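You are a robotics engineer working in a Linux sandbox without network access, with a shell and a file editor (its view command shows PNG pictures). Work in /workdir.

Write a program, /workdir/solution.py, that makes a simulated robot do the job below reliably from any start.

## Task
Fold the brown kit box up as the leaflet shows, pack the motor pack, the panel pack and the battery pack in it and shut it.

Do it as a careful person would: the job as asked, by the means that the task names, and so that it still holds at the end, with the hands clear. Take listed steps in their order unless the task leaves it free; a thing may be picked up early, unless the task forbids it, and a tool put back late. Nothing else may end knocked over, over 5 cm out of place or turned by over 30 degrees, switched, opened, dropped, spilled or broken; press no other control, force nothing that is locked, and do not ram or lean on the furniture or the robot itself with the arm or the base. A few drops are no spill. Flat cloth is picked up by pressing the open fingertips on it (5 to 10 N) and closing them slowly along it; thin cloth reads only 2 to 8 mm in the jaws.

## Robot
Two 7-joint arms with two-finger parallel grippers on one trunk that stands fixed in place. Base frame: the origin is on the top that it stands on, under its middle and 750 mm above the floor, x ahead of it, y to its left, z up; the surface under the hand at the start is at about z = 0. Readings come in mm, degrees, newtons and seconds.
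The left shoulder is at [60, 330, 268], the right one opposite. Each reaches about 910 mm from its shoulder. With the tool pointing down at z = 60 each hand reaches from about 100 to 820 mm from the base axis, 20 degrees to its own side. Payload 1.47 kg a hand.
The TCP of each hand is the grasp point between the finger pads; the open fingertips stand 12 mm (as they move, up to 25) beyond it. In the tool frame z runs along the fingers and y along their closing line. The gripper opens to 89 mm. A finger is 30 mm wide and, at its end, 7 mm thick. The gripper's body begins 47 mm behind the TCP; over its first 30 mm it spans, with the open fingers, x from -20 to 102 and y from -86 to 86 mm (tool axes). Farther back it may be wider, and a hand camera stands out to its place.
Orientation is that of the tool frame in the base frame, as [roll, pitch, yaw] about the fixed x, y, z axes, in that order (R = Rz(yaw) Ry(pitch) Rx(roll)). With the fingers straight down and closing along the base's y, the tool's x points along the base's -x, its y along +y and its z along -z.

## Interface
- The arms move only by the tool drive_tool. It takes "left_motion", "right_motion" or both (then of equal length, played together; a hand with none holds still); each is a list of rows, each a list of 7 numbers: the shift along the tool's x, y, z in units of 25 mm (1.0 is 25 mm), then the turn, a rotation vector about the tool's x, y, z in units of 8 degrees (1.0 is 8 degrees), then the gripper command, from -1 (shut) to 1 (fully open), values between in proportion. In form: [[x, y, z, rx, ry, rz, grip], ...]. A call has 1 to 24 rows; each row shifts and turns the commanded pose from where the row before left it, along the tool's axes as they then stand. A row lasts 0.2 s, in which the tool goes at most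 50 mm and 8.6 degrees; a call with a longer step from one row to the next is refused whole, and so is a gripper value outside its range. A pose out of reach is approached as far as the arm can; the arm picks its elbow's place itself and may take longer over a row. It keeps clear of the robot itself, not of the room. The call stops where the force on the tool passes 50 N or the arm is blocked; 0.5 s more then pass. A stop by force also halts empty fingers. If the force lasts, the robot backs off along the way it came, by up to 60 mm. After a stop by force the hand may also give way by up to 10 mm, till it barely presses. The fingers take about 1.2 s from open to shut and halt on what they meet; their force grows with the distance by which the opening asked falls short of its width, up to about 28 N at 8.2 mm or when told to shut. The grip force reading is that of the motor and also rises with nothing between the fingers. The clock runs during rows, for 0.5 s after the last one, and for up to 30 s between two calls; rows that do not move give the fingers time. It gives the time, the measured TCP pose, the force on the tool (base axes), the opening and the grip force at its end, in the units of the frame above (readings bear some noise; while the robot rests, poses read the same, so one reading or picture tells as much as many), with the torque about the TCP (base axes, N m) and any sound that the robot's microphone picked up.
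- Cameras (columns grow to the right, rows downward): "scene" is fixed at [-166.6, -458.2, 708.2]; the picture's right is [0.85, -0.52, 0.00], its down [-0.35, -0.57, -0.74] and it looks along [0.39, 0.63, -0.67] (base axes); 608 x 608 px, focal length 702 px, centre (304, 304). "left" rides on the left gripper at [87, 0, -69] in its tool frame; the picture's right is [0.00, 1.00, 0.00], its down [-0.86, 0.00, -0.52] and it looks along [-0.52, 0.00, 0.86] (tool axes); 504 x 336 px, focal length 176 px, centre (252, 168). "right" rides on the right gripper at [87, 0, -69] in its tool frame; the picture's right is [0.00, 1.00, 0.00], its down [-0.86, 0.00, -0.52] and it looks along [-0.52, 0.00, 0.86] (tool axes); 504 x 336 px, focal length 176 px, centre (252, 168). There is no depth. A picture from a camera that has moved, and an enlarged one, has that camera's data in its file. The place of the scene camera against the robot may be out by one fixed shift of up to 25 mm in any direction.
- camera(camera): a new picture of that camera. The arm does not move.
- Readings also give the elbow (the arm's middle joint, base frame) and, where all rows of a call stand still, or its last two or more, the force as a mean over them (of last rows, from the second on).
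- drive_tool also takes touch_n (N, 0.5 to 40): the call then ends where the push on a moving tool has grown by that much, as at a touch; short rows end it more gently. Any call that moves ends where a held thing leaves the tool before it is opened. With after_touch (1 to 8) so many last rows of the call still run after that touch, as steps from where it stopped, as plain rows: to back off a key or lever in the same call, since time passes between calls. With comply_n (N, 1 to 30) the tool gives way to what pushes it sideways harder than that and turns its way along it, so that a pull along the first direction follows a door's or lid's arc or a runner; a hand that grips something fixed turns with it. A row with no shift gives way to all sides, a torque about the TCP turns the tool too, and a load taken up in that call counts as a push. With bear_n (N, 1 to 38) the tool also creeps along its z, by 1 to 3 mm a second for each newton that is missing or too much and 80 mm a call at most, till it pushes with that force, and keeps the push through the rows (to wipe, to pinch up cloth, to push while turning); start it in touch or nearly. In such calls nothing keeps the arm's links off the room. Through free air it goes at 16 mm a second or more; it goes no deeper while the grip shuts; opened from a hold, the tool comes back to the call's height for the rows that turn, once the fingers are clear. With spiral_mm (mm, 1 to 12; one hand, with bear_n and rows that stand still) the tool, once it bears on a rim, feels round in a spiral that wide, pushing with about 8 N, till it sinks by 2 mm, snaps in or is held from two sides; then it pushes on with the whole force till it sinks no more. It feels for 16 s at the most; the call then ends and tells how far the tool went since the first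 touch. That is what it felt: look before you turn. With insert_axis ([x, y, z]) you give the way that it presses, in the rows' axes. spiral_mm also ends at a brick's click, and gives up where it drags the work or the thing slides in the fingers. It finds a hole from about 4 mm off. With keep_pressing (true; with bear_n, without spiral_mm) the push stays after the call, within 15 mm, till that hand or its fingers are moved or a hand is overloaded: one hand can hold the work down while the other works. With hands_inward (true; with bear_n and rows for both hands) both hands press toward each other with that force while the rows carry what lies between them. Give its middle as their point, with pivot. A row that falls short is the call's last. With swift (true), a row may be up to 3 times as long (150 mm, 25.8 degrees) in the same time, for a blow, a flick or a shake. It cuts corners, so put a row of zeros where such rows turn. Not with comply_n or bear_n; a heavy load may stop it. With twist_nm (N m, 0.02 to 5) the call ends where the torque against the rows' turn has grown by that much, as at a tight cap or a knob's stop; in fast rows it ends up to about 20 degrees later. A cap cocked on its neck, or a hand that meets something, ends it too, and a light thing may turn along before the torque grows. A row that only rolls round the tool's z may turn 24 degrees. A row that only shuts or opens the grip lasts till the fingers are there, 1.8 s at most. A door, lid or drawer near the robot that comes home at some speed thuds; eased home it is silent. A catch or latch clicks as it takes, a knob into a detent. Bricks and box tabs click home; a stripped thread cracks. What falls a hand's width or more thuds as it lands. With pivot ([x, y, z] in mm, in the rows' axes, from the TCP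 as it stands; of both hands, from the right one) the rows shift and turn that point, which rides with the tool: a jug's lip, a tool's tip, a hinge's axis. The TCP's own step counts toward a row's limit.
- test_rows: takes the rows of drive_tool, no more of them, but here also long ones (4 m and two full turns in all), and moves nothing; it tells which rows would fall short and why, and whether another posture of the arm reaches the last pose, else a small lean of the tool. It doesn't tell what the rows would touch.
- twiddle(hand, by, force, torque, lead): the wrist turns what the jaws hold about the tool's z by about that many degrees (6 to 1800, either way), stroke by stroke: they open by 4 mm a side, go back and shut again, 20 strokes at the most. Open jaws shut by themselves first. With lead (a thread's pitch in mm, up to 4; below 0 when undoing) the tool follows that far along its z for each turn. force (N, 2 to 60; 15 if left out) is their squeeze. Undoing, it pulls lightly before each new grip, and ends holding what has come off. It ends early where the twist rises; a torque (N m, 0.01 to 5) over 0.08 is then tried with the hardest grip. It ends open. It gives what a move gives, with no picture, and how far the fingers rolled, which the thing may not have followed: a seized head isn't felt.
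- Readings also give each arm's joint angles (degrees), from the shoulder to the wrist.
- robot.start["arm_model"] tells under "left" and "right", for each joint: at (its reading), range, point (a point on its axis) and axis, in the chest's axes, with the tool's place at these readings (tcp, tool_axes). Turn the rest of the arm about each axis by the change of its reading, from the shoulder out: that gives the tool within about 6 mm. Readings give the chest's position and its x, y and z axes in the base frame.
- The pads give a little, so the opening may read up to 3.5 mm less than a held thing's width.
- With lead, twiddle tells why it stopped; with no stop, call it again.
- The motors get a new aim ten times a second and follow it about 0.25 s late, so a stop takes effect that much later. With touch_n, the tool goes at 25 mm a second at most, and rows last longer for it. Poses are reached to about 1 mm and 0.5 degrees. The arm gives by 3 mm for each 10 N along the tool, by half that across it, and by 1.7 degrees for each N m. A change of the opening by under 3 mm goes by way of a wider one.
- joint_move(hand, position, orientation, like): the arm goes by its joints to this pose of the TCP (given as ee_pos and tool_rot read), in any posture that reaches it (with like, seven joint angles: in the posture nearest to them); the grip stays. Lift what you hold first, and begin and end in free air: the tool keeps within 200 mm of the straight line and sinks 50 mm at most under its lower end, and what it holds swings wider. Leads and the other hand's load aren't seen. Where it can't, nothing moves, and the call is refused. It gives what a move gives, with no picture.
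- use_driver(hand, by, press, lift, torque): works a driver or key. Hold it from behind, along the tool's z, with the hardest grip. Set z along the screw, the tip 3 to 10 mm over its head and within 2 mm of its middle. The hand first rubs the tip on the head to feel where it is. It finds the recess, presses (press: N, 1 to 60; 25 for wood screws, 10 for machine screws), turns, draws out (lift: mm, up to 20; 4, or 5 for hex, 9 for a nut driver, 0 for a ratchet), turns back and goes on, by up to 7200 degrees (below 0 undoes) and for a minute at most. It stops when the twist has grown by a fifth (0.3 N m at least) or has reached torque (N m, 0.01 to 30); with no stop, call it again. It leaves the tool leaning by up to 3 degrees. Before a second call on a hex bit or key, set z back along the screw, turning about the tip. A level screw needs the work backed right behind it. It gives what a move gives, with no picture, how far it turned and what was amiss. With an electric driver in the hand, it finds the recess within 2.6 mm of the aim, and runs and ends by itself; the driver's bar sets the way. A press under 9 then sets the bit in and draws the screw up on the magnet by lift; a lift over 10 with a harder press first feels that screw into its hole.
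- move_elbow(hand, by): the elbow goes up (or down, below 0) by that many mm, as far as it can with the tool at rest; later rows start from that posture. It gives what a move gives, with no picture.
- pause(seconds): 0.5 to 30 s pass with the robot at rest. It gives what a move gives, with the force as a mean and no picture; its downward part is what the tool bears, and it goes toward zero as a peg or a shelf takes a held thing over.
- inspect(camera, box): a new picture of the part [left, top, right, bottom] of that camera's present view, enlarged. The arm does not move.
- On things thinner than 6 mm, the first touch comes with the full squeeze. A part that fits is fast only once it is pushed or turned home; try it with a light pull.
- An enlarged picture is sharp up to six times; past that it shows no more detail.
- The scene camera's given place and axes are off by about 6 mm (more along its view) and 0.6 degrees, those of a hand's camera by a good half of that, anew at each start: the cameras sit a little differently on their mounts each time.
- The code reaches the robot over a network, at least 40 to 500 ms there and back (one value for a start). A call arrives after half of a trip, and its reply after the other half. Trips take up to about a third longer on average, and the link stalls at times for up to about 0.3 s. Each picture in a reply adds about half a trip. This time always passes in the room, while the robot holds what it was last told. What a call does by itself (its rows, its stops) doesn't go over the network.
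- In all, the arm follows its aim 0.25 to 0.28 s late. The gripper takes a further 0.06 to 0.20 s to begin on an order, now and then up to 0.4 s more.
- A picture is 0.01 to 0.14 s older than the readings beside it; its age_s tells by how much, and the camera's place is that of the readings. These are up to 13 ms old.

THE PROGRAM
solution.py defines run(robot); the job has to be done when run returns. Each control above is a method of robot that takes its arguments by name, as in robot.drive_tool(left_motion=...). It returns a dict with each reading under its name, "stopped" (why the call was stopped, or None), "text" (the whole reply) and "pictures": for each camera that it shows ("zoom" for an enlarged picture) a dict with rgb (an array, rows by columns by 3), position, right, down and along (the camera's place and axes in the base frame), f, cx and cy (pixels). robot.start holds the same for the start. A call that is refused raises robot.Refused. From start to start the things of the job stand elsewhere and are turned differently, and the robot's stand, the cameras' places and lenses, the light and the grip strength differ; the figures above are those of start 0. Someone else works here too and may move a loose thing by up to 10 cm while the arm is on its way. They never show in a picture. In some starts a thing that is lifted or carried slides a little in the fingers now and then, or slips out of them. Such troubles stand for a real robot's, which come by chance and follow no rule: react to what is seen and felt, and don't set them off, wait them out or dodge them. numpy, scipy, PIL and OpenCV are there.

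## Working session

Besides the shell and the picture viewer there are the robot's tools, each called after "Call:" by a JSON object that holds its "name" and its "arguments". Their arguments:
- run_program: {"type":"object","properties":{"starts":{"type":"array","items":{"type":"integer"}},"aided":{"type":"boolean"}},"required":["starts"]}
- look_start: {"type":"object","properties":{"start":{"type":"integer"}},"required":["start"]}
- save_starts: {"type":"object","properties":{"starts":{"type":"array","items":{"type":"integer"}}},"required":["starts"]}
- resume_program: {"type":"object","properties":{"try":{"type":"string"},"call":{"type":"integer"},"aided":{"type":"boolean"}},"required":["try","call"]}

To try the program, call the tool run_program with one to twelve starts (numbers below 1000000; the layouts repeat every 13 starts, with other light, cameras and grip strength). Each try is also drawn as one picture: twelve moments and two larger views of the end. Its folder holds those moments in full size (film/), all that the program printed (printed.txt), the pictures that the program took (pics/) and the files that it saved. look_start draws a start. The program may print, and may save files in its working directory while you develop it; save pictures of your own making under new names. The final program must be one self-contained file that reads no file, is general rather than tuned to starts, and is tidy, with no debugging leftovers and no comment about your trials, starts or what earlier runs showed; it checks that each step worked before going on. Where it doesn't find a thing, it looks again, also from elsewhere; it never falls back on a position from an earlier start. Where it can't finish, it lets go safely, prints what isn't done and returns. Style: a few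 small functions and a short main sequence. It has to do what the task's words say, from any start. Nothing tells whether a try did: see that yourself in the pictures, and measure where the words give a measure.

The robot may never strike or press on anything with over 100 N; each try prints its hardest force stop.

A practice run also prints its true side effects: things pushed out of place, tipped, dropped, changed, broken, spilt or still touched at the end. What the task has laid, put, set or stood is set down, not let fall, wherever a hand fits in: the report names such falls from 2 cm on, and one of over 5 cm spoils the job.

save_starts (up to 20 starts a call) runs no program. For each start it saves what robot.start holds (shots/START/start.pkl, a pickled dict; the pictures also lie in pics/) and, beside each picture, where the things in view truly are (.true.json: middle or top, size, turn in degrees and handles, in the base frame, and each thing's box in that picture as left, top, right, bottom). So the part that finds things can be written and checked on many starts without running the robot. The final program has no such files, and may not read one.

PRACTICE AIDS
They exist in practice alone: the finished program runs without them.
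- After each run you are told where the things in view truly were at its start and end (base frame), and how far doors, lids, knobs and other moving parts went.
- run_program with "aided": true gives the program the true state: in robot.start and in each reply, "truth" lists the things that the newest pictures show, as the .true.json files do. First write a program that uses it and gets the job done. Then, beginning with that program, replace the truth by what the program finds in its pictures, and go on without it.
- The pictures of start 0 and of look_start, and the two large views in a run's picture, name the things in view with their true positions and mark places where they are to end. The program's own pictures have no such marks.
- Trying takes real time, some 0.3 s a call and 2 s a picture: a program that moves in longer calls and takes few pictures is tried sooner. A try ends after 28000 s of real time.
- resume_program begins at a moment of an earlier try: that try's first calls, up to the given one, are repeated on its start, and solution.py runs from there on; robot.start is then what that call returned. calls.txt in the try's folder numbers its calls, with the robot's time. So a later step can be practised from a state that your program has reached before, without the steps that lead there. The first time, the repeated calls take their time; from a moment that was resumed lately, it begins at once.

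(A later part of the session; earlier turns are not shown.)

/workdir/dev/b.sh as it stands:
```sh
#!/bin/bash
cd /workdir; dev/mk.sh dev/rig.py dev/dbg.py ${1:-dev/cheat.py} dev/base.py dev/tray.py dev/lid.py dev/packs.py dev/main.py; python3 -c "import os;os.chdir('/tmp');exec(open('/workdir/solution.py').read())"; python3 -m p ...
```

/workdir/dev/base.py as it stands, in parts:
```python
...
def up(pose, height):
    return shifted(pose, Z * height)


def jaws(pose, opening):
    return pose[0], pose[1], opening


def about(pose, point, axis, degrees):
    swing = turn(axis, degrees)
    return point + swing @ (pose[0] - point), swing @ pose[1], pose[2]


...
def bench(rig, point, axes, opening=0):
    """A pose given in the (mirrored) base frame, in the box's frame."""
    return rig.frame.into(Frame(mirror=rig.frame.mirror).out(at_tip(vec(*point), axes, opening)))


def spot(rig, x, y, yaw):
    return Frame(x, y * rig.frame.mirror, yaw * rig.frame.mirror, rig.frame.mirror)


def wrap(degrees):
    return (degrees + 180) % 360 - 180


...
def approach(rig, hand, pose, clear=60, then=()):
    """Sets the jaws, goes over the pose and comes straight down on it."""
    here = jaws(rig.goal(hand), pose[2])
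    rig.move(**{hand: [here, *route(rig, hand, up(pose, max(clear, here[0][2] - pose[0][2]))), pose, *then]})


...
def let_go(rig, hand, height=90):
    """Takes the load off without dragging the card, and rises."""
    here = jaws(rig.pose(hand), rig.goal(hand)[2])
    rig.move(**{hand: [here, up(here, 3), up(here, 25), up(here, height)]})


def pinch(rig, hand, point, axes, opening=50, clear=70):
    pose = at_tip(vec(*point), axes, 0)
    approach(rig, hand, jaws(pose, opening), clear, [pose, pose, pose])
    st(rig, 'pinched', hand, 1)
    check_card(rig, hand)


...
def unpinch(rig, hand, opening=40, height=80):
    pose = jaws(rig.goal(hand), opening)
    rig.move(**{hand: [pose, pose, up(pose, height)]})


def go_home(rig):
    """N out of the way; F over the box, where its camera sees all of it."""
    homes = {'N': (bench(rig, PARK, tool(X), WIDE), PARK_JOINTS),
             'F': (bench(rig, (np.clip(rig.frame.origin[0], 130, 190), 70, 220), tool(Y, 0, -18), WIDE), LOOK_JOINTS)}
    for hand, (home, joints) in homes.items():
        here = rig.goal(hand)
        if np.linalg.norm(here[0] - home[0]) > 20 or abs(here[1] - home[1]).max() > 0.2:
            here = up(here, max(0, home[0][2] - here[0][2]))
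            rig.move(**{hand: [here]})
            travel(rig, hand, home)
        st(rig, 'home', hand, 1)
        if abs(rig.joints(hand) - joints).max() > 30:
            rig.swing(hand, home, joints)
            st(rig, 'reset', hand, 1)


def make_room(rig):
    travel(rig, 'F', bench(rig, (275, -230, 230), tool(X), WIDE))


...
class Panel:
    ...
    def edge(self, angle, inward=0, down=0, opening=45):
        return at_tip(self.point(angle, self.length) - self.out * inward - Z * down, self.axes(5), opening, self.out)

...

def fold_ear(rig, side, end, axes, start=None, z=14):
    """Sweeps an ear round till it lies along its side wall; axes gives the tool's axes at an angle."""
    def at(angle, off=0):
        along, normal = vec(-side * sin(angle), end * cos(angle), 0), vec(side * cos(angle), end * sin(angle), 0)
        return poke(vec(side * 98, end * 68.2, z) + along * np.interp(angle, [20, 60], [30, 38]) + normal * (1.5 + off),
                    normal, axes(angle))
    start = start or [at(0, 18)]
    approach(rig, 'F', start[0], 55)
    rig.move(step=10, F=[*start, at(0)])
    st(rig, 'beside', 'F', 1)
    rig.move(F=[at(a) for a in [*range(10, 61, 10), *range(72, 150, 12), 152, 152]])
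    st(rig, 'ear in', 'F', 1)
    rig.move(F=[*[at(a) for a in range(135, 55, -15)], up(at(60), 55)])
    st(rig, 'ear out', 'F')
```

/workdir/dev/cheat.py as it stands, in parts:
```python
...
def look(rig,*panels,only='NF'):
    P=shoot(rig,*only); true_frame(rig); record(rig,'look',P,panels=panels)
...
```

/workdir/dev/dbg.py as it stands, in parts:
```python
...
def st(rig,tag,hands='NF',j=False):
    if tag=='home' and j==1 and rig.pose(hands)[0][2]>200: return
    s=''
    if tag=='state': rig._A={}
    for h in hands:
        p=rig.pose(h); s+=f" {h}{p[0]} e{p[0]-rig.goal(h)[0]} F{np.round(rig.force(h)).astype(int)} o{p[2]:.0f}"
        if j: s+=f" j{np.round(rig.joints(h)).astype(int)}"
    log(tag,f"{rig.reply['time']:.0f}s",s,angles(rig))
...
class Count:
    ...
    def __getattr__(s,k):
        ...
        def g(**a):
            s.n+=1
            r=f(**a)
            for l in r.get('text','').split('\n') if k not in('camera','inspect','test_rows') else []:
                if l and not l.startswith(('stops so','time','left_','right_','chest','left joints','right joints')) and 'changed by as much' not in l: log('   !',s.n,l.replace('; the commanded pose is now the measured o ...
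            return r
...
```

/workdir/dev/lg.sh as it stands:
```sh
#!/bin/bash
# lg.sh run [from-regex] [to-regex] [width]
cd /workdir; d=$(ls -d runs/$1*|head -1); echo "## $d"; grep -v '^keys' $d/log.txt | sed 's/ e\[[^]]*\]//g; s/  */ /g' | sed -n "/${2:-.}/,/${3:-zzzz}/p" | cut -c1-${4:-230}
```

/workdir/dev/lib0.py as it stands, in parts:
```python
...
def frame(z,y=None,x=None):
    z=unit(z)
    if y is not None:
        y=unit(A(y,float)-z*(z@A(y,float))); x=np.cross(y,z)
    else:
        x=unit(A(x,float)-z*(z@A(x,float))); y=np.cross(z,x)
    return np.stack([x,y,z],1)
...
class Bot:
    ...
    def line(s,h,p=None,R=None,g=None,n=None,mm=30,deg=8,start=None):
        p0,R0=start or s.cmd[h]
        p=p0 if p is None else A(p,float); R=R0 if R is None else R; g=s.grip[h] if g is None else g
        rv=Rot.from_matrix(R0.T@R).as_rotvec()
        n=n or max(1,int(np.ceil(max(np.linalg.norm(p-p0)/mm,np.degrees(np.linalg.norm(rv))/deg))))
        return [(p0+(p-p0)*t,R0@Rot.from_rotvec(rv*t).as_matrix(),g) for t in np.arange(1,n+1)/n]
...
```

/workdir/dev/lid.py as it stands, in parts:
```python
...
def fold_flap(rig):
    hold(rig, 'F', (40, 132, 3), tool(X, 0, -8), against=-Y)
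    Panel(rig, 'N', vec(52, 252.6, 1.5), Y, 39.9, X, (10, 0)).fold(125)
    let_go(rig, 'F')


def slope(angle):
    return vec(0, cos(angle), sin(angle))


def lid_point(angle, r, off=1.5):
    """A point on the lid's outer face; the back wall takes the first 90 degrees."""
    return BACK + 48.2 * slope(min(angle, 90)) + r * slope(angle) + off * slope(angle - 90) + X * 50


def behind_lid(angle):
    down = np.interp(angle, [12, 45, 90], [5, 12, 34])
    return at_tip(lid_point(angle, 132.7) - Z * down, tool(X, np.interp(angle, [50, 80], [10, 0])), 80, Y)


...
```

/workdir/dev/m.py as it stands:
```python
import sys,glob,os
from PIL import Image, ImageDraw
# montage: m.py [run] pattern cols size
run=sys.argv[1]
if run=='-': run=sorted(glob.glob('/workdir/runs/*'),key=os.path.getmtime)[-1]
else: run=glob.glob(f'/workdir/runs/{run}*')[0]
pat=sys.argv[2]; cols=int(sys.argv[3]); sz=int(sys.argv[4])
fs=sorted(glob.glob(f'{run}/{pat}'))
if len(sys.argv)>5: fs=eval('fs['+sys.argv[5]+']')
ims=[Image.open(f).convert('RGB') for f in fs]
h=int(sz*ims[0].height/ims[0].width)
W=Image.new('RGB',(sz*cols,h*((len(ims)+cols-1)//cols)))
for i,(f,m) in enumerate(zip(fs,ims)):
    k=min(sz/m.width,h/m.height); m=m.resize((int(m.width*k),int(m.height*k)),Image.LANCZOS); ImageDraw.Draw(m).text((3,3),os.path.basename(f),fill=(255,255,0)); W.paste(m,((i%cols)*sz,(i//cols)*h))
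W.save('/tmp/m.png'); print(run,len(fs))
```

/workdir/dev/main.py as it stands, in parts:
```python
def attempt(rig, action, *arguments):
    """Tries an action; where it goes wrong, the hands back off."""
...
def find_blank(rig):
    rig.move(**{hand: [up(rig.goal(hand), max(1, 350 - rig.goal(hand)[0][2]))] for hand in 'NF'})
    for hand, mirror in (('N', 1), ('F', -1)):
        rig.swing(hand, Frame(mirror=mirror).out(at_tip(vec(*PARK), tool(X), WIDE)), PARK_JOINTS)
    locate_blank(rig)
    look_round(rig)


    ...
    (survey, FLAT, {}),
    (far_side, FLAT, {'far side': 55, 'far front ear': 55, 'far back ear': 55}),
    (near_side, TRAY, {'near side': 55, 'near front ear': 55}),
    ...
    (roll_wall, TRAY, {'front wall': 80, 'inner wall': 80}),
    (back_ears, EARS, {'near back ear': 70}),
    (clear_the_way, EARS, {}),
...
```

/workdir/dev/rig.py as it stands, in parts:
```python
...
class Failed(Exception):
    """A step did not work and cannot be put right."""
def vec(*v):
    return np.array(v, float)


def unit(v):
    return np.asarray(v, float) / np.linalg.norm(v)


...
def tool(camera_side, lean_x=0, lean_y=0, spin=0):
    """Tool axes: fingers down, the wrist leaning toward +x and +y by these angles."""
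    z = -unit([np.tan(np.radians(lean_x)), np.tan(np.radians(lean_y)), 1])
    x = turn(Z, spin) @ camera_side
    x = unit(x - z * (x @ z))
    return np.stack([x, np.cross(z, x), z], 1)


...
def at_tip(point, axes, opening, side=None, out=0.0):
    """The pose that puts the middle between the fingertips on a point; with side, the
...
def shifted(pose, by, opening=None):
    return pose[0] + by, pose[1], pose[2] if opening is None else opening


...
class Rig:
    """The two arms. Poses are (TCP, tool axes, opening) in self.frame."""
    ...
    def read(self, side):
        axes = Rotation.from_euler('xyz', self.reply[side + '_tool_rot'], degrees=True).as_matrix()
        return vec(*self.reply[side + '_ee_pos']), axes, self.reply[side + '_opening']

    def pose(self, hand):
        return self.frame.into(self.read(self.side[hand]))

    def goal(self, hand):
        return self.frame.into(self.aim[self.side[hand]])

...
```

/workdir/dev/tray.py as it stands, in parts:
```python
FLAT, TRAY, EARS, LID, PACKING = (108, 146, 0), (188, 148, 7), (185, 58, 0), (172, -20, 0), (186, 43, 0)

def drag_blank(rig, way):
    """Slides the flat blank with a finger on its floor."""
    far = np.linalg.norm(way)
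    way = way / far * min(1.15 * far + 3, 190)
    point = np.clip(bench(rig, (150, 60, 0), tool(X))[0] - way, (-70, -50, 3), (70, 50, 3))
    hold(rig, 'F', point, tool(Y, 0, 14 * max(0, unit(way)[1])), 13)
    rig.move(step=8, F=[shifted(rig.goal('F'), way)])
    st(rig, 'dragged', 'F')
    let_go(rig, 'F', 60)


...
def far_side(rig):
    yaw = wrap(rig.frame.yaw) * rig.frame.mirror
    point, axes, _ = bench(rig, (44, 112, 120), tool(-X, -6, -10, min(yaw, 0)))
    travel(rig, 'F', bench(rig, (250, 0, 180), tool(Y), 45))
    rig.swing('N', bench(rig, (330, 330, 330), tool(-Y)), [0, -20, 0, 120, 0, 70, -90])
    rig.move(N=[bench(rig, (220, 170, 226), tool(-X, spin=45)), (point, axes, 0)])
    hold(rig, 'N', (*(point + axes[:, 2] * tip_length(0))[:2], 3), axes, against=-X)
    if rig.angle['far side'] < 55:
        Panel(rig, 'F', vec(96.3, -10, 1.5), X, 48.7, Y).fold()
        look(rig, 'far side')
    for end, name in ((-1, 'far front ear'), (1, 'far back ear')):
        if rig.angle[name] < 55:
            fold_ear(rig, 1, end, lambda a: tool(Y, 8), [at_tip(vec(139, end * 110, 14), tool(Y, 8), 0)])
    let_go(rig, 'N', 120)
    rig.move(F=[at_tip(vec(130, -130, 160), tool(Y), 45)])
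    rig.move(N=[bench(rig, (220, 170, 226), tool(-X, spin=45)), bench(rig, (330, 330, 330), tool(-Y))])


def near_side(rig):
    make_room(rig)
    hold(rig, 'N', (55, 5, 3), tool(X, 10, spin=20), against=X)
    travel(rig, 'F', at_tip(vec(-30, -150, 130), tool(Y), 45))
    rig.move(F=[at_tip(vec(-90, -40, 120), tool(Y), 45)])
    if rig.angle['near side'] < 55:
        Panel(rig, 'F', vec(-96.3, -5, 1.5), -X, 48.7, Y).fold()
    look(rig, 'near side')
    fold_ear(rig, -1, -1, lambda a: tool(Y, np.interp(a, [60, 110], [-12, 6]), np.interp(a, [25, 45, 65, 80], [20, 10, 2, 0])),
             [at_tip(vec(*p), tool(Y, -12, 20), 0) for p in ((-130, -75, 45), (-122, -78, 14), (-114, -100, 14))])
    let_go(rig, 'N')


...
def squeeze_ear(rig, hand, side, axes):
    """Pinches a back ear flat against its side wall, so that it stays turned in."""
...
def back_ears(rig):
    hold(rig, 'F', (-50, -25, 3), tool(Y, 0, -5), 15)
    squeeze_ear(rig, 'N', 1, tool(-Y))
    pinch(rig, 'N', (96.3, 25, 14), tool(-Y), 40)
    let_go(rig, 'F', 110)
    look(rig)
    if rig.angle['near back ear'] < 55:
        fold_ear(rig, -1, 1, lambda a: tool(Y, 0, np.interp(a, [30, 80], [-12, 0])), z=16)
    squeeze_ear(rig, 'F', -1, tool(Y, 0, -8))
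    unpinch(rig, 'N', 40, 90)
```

```bash
cd /workdir
python3 - <<'E'
import re
p='dev/lid.py'; s=open(p).read()
i=s.index('def behind_lid'); 
s=s[:i]+'''def behind_lid(angle, finger):
    """N's pose with its front (-1) or rear (1) finger behind the lid's free edge."""
    down = np.interp(angle, [12, 45, 90], [5, 12, 34])
    axes = tool(X, np.interp(angle, [50, 80], [12, 4]))
    return at_tip(lid_point(angle, 132.7) - Z * down, axes, 80, finger * Y, 7 * (finger < 0))


def raise_lid(rig, start, finger):
    approach(rig, 'N', shifted(behind_lid(start, finger), Y * 16), 70)
    st(rig, 'behind', 'N', 1)
    rig.move(step=15, N=[behind_lid(a, finger) for a in [*range(start, 90, 6), 90]])
    st(rig, 'upright')


def back_wall(rig):
    hold(rig, 'F', (-40, -25, 3), tool(X, 0, -5), 15)
    if rig.angle['back wall'] < 12:
        pinch(rig, 'N', (55, 252.6, 14), tool(X, 12), 56, 60)
        start = rig.goal('N')

        def at(angle):
            return shifted(about(start, vec(0, 252.6, 1.5), X, max(0, angle - 40) * .6), 180.9 * (slope(angle) - Y))
        rig.move(step=20, N=[at(a) for a in range(5, 66, 5)])
        st(rig, 'lifted', 'N')
        rig.move(N=[at(a) for a in range(60, 19, -8)])
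        unpinch(rig, 'N', 80, 60)
        st(rig, 'let go', 'N')
    raise_lid(rig, 12, 1)
    rig.move(N=[shifted(behind_lid(90, 1), -4 * Y)] * 8)
    st(rig, 'held', 'N')
    rig.move(step=20, N=[*[behind_lid(a, 1) for a in range(84, 29, -6)], *[shifted(behind_lid(30, 1), vec(0, 16, z)) for z in (0, 120)]])
    let_go(rig, 'F')


def on_lid(angle, r=70, opening=68):
    """N's front finger on the lid; near the end its rear finger braces the back wall."""
    return at_tip(lid_point(angle, r), tool(X, 4, min(187 - angle, (angle - 90) * .45)), opening, -Y, 7)


def on_flap(y, z):
    return at_tip(vec(45, y, z), tool(-X, 0, -25), 0, Y, 7)


def shut_lid(rig):
    hold(rig, 'F', (-40, -70, 55), tool(-X, 0, -17), 12)
    raise_lid(rig, 30, -1)
    rig.move(step=15, N=[on_lid(a, 98 - (a - 90) * .55, 80) for a in range(96, 127, 6)])
    st(rig, 'over', 'NF', 1)
    here = jaws(rig.pose('F'), 0)
    rig.move(F=[here, up(here, 8), shifted(here, vec(30, -45, 20)), on_flap(-115, 80)])
    st(rig, 'F gone', 'NF', 1)
    rig.move(step=10, N=[on_lid(135, 75, 80), on_lid(145, 72, 80), on_lid(152, 70, 80), on_lid(157, 70, 80), on_lid(157), on_lid(157)])
    st(rig, 'braced', 'N', 1)
    rig.move(step=8, F=[on_flap(-90, 80), on_flap(-52, 80)])
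    st(rig, 'flap in', 'NF', 1)
    rig.move(step=4, N=[on_lid(163)], F=[on_flap(-54.5, 65)])
    st(rig, '163')
    rig.move(step=4, N=[on_lid(169)], F=[on_flap(-58, 61)])
    st(rig, '169')
    rig.move(step=15, F=[on_flap(-75, 63), on_flap(-110, 90)])
    st(rig, 'F off')
    rig.move(step=4, N=[on_lid(175), on_lid(182)])
    st(rig, 'home', 'N', 1)
    rig.move(step=10, N=[shifted(rig.goal('N'), vec(0, 3, z)) for z in (3, 20, 100)])
'''
s=s.replace("vec(52, 252.6, 1.5), Y, 39.9, X, (10, 0)","vec(55, 252.6, 1.5), Y, 39.9, X, (12, 0)")
open(p,'w').write(s)

p='dev/tray.py'; s=open(p).read()
s=s.replace("(172, -20, 0)","(166, -20, 0)")
s=s.replace('''    for end, name in ((-1, 'far front ear'), (1, 'far back ear')):
        if rig.angle[name] < 55:
            fold_ear(rig, 1, end, lambda a: tool(Y, 8), [at_tip(vec(139, end * 110, 14), tool(Y, 8), 0)])
''','''    if rig.angle['far front ear'] < 55:
        fold_ear(rig, 'F', 1, -1, lambda a: tool(Y, 8), [at_tip(vec(139, -110, 14), tool(Y, 8), 0)])
''')
s=s.replace("fold_ear(rig, -1, -1,","fold_ear(rig, 'F', -1, -1,").replace("fold_ear(rig, -1, 1,","fold_ear(rig, 'F', -1, 1,")
s=s.replace('''    squeeze_ear(rig, 'N', 1, tool(-Y))
''','''    if rig.angle['far back ear'] < 65:
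        fold_ear(rig, 'N', 1, 1, lambda a: tool(-Y), z=16)
    squeeze_ear(rig, 'N', 1, tool(-Y))
''').replace("if rig.angle['near back ear'] < 55:","if rig.angle['near back ear'] < 65:")
s=s.replace('''    point = np.clip(bench(rig, (150, 60, 0), tool(X))[0] - way, (-70, -50, 3), (70, 50, 3))
    hold(rig, 'F', point, tool(Y, 0, 14 * max(0, unit(way)[1])), 13)
    rig.move(step=8, F=[shifted(rig.goal('F'), way)])
''','''    point = np.clip(bench(rig, (135, 60, 0), tool(X))[0] - way, (-70, -50, 3), (70, 50, 3))
    hold(rig, 'F', point, tool(Y, 0, 14 * max(0, unit(way)[1])), 10)
    here, askew = rig.goal('F'), np.clip(wrap(rig.frame.yaw) * rig.frame.mirror, -far / 6, far / 6)
    rig.move(step=6, F=[shifted(about(here, point, Z, -askew), way)])
''')
open(p,'w').write(s)

p='dev/base.py'; s=open(p).read()
s=s.replace("def fold_ear(rig, side,","def fold_ear(rig, hand, side,")
i=s.index("    approach(rig, 'F', start[0], 55)")
s=s[:i]+'''    approach(rig, hand, start[0], 55)
    rig.move(step=10, **{hand: [*start, at(0)]})
    st(rig, 'beside', hand, 1)
    rig.move(**{hand: [at(a) for a in [*range(10, 61, 10), *range(72, 150, 12), 152, 152]]})
    st(rig, 'ear in', hand, 1)
    rig.move(**{hand: [*[at(a) for a in range(135, 55, -15)], up(at(60), 55)]})
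    st(rig, 'ear out', hand)
'''
s=s.replace('''    for hand, (home, joints) in homes.items():
''','''    if (rig.frame.axes @ (rig.goal('F')[0] - rig.goal('N')[0]))[0] > 30:
        rig.move(F=[up(rig.goal('F'), max(0, 160 - rig.goal('F')[0][2]))])
        make_room(rig)
    for hand, (home, joints) in homes.items():
''')
open(p,'w').write(s)

p='dev/rig.py'; s=open(p).read()
s=s.rstrip('\n')+'''
        if self.reply['stopped']:
            raise Failed(self.reply['stopped'])
'''
open(p,'w').write(s)
p='dev/main.py'; s=open(p).read()
s=s.replace("'far front ear': 55, 'far back ear': 55}","'far front ear': 55}").replace("{'near back ear': 70}","{'near back ear': 80, 'far back ear': 80}")
s=s.replace('''    go_home(rig)
    look(rig, *panels)''','''    if not attempt(rig, go_home):
        go_home(rig)
    look(rig, *panels)''')
open(p,'w').write(s)
p='dev/dbg.py'; s=open(p).read()
s=s.replace("'left joints','right joints')","'left joints','right joints','head pan')")
open(p,'w').write(s)
E
cat > dev/x1.py <<'E'
def run(robot):
    global hold
    rig=Rig(robot); find_blank(rig)
    rig.frame=spot(rig,*PACKING); go_home(rig)
    def hold(rig,hand,point,axes,force): approach(rig,hand,at_tip(vec(*point),axes,0),45); st(rig,'hold',hand,1)
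    mv=rig.move
    def move(**k):
        r=mv(**k)
        if 'F' in k and abs(k['F'][-1][0][1]+70)<15 and k.get('step',40)<10: rig.robot.camera(camera='scene')
        return r
    rig.move=move
    attempt(rig,shut_lid); go_home(rig)
E
cat dev/mk.sh; dev/mk.sh dev/rig.py dev/dbg.py dev/cheat.py dev/base.py dev/tray.py dev/lid.py dev/packs.py dev/main.py dev/x1.py; python3 -m pyflakes solution.py | head
```

```text
#!/bin/bash
cd /workdir; cat "$@" > solution.py; python3 -m py_compile solution.py
python3.13: No module named pyflakes
```

Call:
{"name": "run_program", "arguments": {"starts": [0], "aided": true}}

```text
start 0: the program ran to its end; ended at 60 s after 32 calls; force stops 0; side effects: none; picture: runs/058_start0/film.png
truly, at the start (base frame, mm): brown kit box middle [163.0, 152.0, 2.0], turned 0.0 degrees; motor pack middle [318.0, -121.0, 22.0], turned 127.0 degrees; brown kit box inside top [163.0, 154.0, 3.0], turned 0.0 degrees; panel pack middle [252.0, -162.0, 17.0], turned 118.0 degrees; box leaflet middle [420.0, 187.0, 133.0], turned -88.0 degrees; pack board middle [252.0, -162.0, 4.0], turned 122.0 degrees; brown kit box right front ear middle [284.0, 56.0, 2.0], turned to -0.0 degrees (shut 90.0, open 0.0); brown kit box right side middle [284.0, 153.0, 2.0], turned to 0.0 degrees (shut 90.0, open 0.0); brown kit box right back ear middle [283.0, 248.0, 2.0], turned to 0.0 degrees (shut 90.0, open 0.0); brown kit box inner wall middle [164.0, 2.0, 2.0], turned to 0.0 degrees (shut 90.0, open 0.0); brown kit box wall top middle [164.0, 29.0, 2.0], turned to -0.0 degrees (shut 90.0, open 0.0); brown kit box right lid wing middle [272.0, 342.0, 2.0], turned to 0.0 degrees (shut 90.0, open 0.0); brown kit box front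 wall middle [164.0, 57.0, 2.0], turned to -0.0 degrees (shut 90.0, open 0.0)
truly, at the end (base frame, mm): brown kit box middle [163.0, 152.0, 2.0], turned 0.0 degrees; motor pack middle [318.0, -121.0, 22.0], turned 127.0 degrees; brown kit box inside top [163.0, 154.0, 3.0], turned 0.0 degrees; panel pack middle [252.0, -162.0, 17.0], turned 118.0 degrees; battery pack middle [186.0, -203.0, 18.0], turned 130.0 degrees; brown kit box front wall middle [164.0, 57.0, 2.0], turned to -0.0 degrees (shut 90.0, open 0.0); brown kit box wall top middle [164.0, 29.0, 2.0], turned to -0.0 degrees (shut 90.0, open 0.0); brown kit box inner wall middle [164.0, 2.0, 2.0], turned to 0.0 degrees (shut 90.0, open 0.0); brown kit box right front ear middle [284.0, 56.0, 2.0], turned to -0.0 degrees (shut 90.0, open 0.0); brown kit box right side middle [284.0, 153.0, 2.0], turned to 0.0 degrees (shut 90.0, open 0.0); brown kit box left front ear middle [43.0, 54.0, 2.0], turned to -0.0 degrees (shut 90.0, open 0.0); brown kit box left side middle [42.0, 151.0, 2.0], turned to 0.0 degrees (shut 90.0, open 0.0); brown kit box back wall middle [162.0, 248.0, 2.0], turned to -0.0 degrees (shut 90.0, open 0.0); box leaflet middle [420.0, 187.0, 133.0], turned -88.0 degrees; brown kit box right back ear middle [283.0, 248.0, 2.0], turned to 0.0 degrees (shut 90.0, open 0.0); brown kit box left back ear middle [42.0, 247.0, 2.0], turned to 0.0 degrees (shut 90.0, open 0.0)
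truly, parts that move: brown kit box right front ear turns from 90 (shut) to 0 (open) degrees: -0 at the start, -0 to -0 on the way, -0 at the end; brown kit box right side turns from 90 (shut) to 0 (open) degrees: 0 at the start, 0 to 0 on the way, 0 at the end; brown kit box right back ear turns from 90 (shut) to 0 (open) degrees: 0 at the start, 0 to 0 on the way, 0 at the end; brown kit box inner wall turns from 90 (shut) to 0 (open) degrees: 0 at the start, 0 to 0 on the way, 0 at the end; brown kit box wall top turns from 90 (shut) to 0 (open) degrees: -0 at the start, -0 to -0 on the way, -0 at the end; brown kit box right lid wing turns from 90 (shut) to 0 (open) degrees: 0 at the start, 0 to 0 on the way, 0 at the end; brown kit box front wall turns from 90 (shut) to 0 (open) degrees: -0 at the start, -0 to -0 on the way, -0 at the end; brown kit box lid turns from 90 (shut) to 0 (open) degrees: 0 at the start, 0 to 0 on the way, 0 at the end
```

```bash
cd /workdir; dev/lg.sh 058 . zzz 220; ls runs/058_start0/pics; python3 dev/m.py 058_start0 'pics/*scene.png' 3 500 2>&1 | tail -1
```

```text
## runs/058_start0
reset 17s F[ -0.1 -85.5 230.7] F[ 0 0 -1] o88 j[ 62 -24 11 145 14 42 -27] box[0 0 2] 0
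hold 25s F[-40.9 -76.4 77.8] F[0 0 0] o0 j[ 83 -23 -13 174 3 12 -112] box[-23 109 2] 0
behind 28s N[ 52. 293. 96.9] F[-1 -1 1] o80 j[ 46 -60 -54 169 -42 76 34] box[-23 109 2] 0
upright 33s N[ 51.7 119.6 163.5] F[0 0 1] o80 F[-40.9 -76.4 77.8] F[ 0 1 -1] o0 box[-23 109 2] 0
over 35s N[ 50.8 77.1 116.1] F[0 0 0] o80 j[ 74 -44 -42 171 -21 39 54] F[-40.9 -76.4 77.8] F[-1 1 0] o0 j[ 83 -23 -13 174 2 12 -112] box[-23 109 2] 0
F gone 37s N[ 50.7 77.1 116.3] F[-1 -1 0] o80 j[ 74 -45 -42 171 -21 39 54] F[ 44.3 -132.6 100.4] F[0 1 1] o0 j[ 72 -37 -35 178 -4 18 -137] box[-23 109 2] 0
braced 39s N[51.6 52.7 75.4] F[0 1 2] o68 j[ 85 -36 -64 178 -18 11 40] box[-23 109 2] 0
flap in 42s N[51.6 52.8 75.4] F[1 0 0] o68 j[ 85 -36 -64 178 -18 11 40] F[ 46.7 -68.7 99. ] F[0 0 0] o0 j[ 91 -23 -39 169 5 9 -133] box[-23 109 2] 0
163 44s N[51.8 50.3 72.6] F[-1 0 0] o68 F[ 44.9 -72.1 83.9] F[0 1 0] o0 box[-23 109 2] 0
169 45s N[51. 47.5 69.9] F[ 0 -1 0] o68 F[ 45. -74.9 80.5] F[-1 0 0] o0 box[-23 109 2] 0
F off 47s N[50.9 47.7 69.8] F[ 0 0 -1] o68 F[ 44.5 -126.7 109. ] F[ 0 1 -1] o0 box[-23 109 2] 0
home 48s N[51.3 44.8 64.4] F[ 0 -1 -1] o68 j[ 92 -20 -46 164 -16 30 60] box[-23 109 2] 0
000_left.json
000_left.png
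000_right.json
000_right.png
000_scene.json
000_scene.png
005_scene.json
005_scene.png
006_left.json
006_left.png
007_right.json
007_right.png
012_left.json
012_left.png
013_right.json
013_right.png
026_scene.json
026_scene.png
028_scene.json
028_scene.png
030_scene.json
030_scene.png
/workdir/runs/058_start0 5
```

View /tmp/m.png

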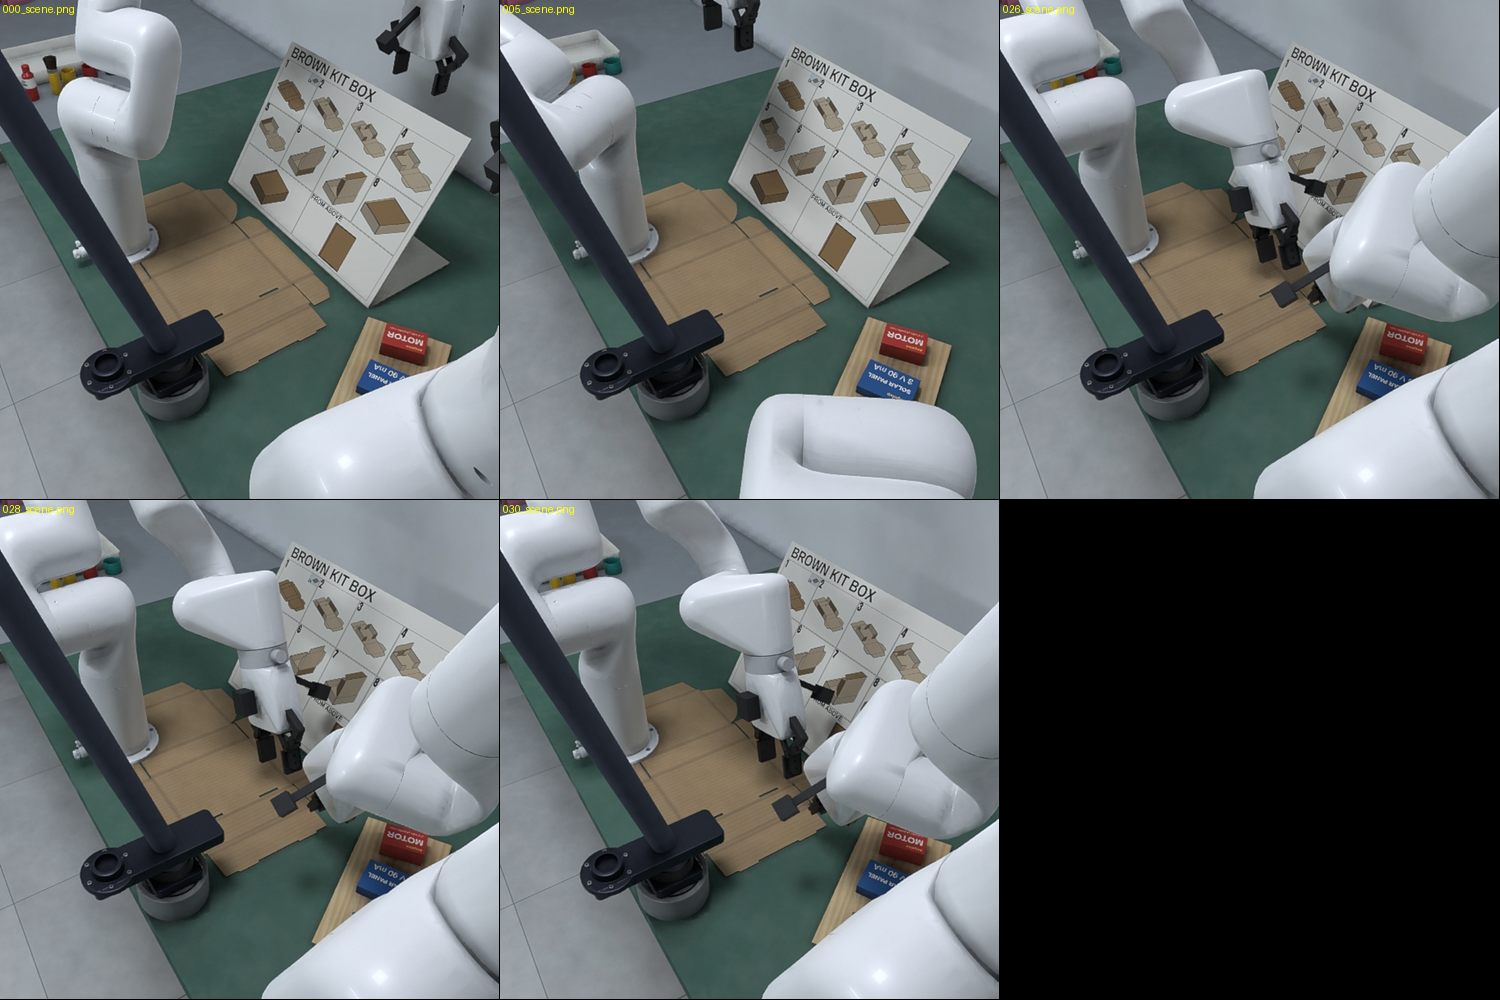

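```bash
cd /workdir; sed -i 's/tool(X, 4, min(187/tool(X, 7, min(187/; s/tool(-X, 0, -25), 0, Y, 7/tool(-X, 3, -23), 0, Y, 7/; s/on_flap(-115, 80)/on_flap(-108, 80)/; s/on_flap(-110, 90)/on_flap(-105, 90)/' dev/lid.py; dev/b.sh; ls -S runs/00*/pics/*zoom.png | head -5; ls runs/00*/pics/*zoom.png | head
```

```text
runs/002_start0/pics/001_zoom.png
runs/002_start0/pics/009_zoom.png
runs/003_start2/pics/010_zoom.png
runs/002_start0/pics/001_zoom.png
runs/002_start0/pics/009_zoom.png
runs/003_start2/pics/010_zoom.png
```

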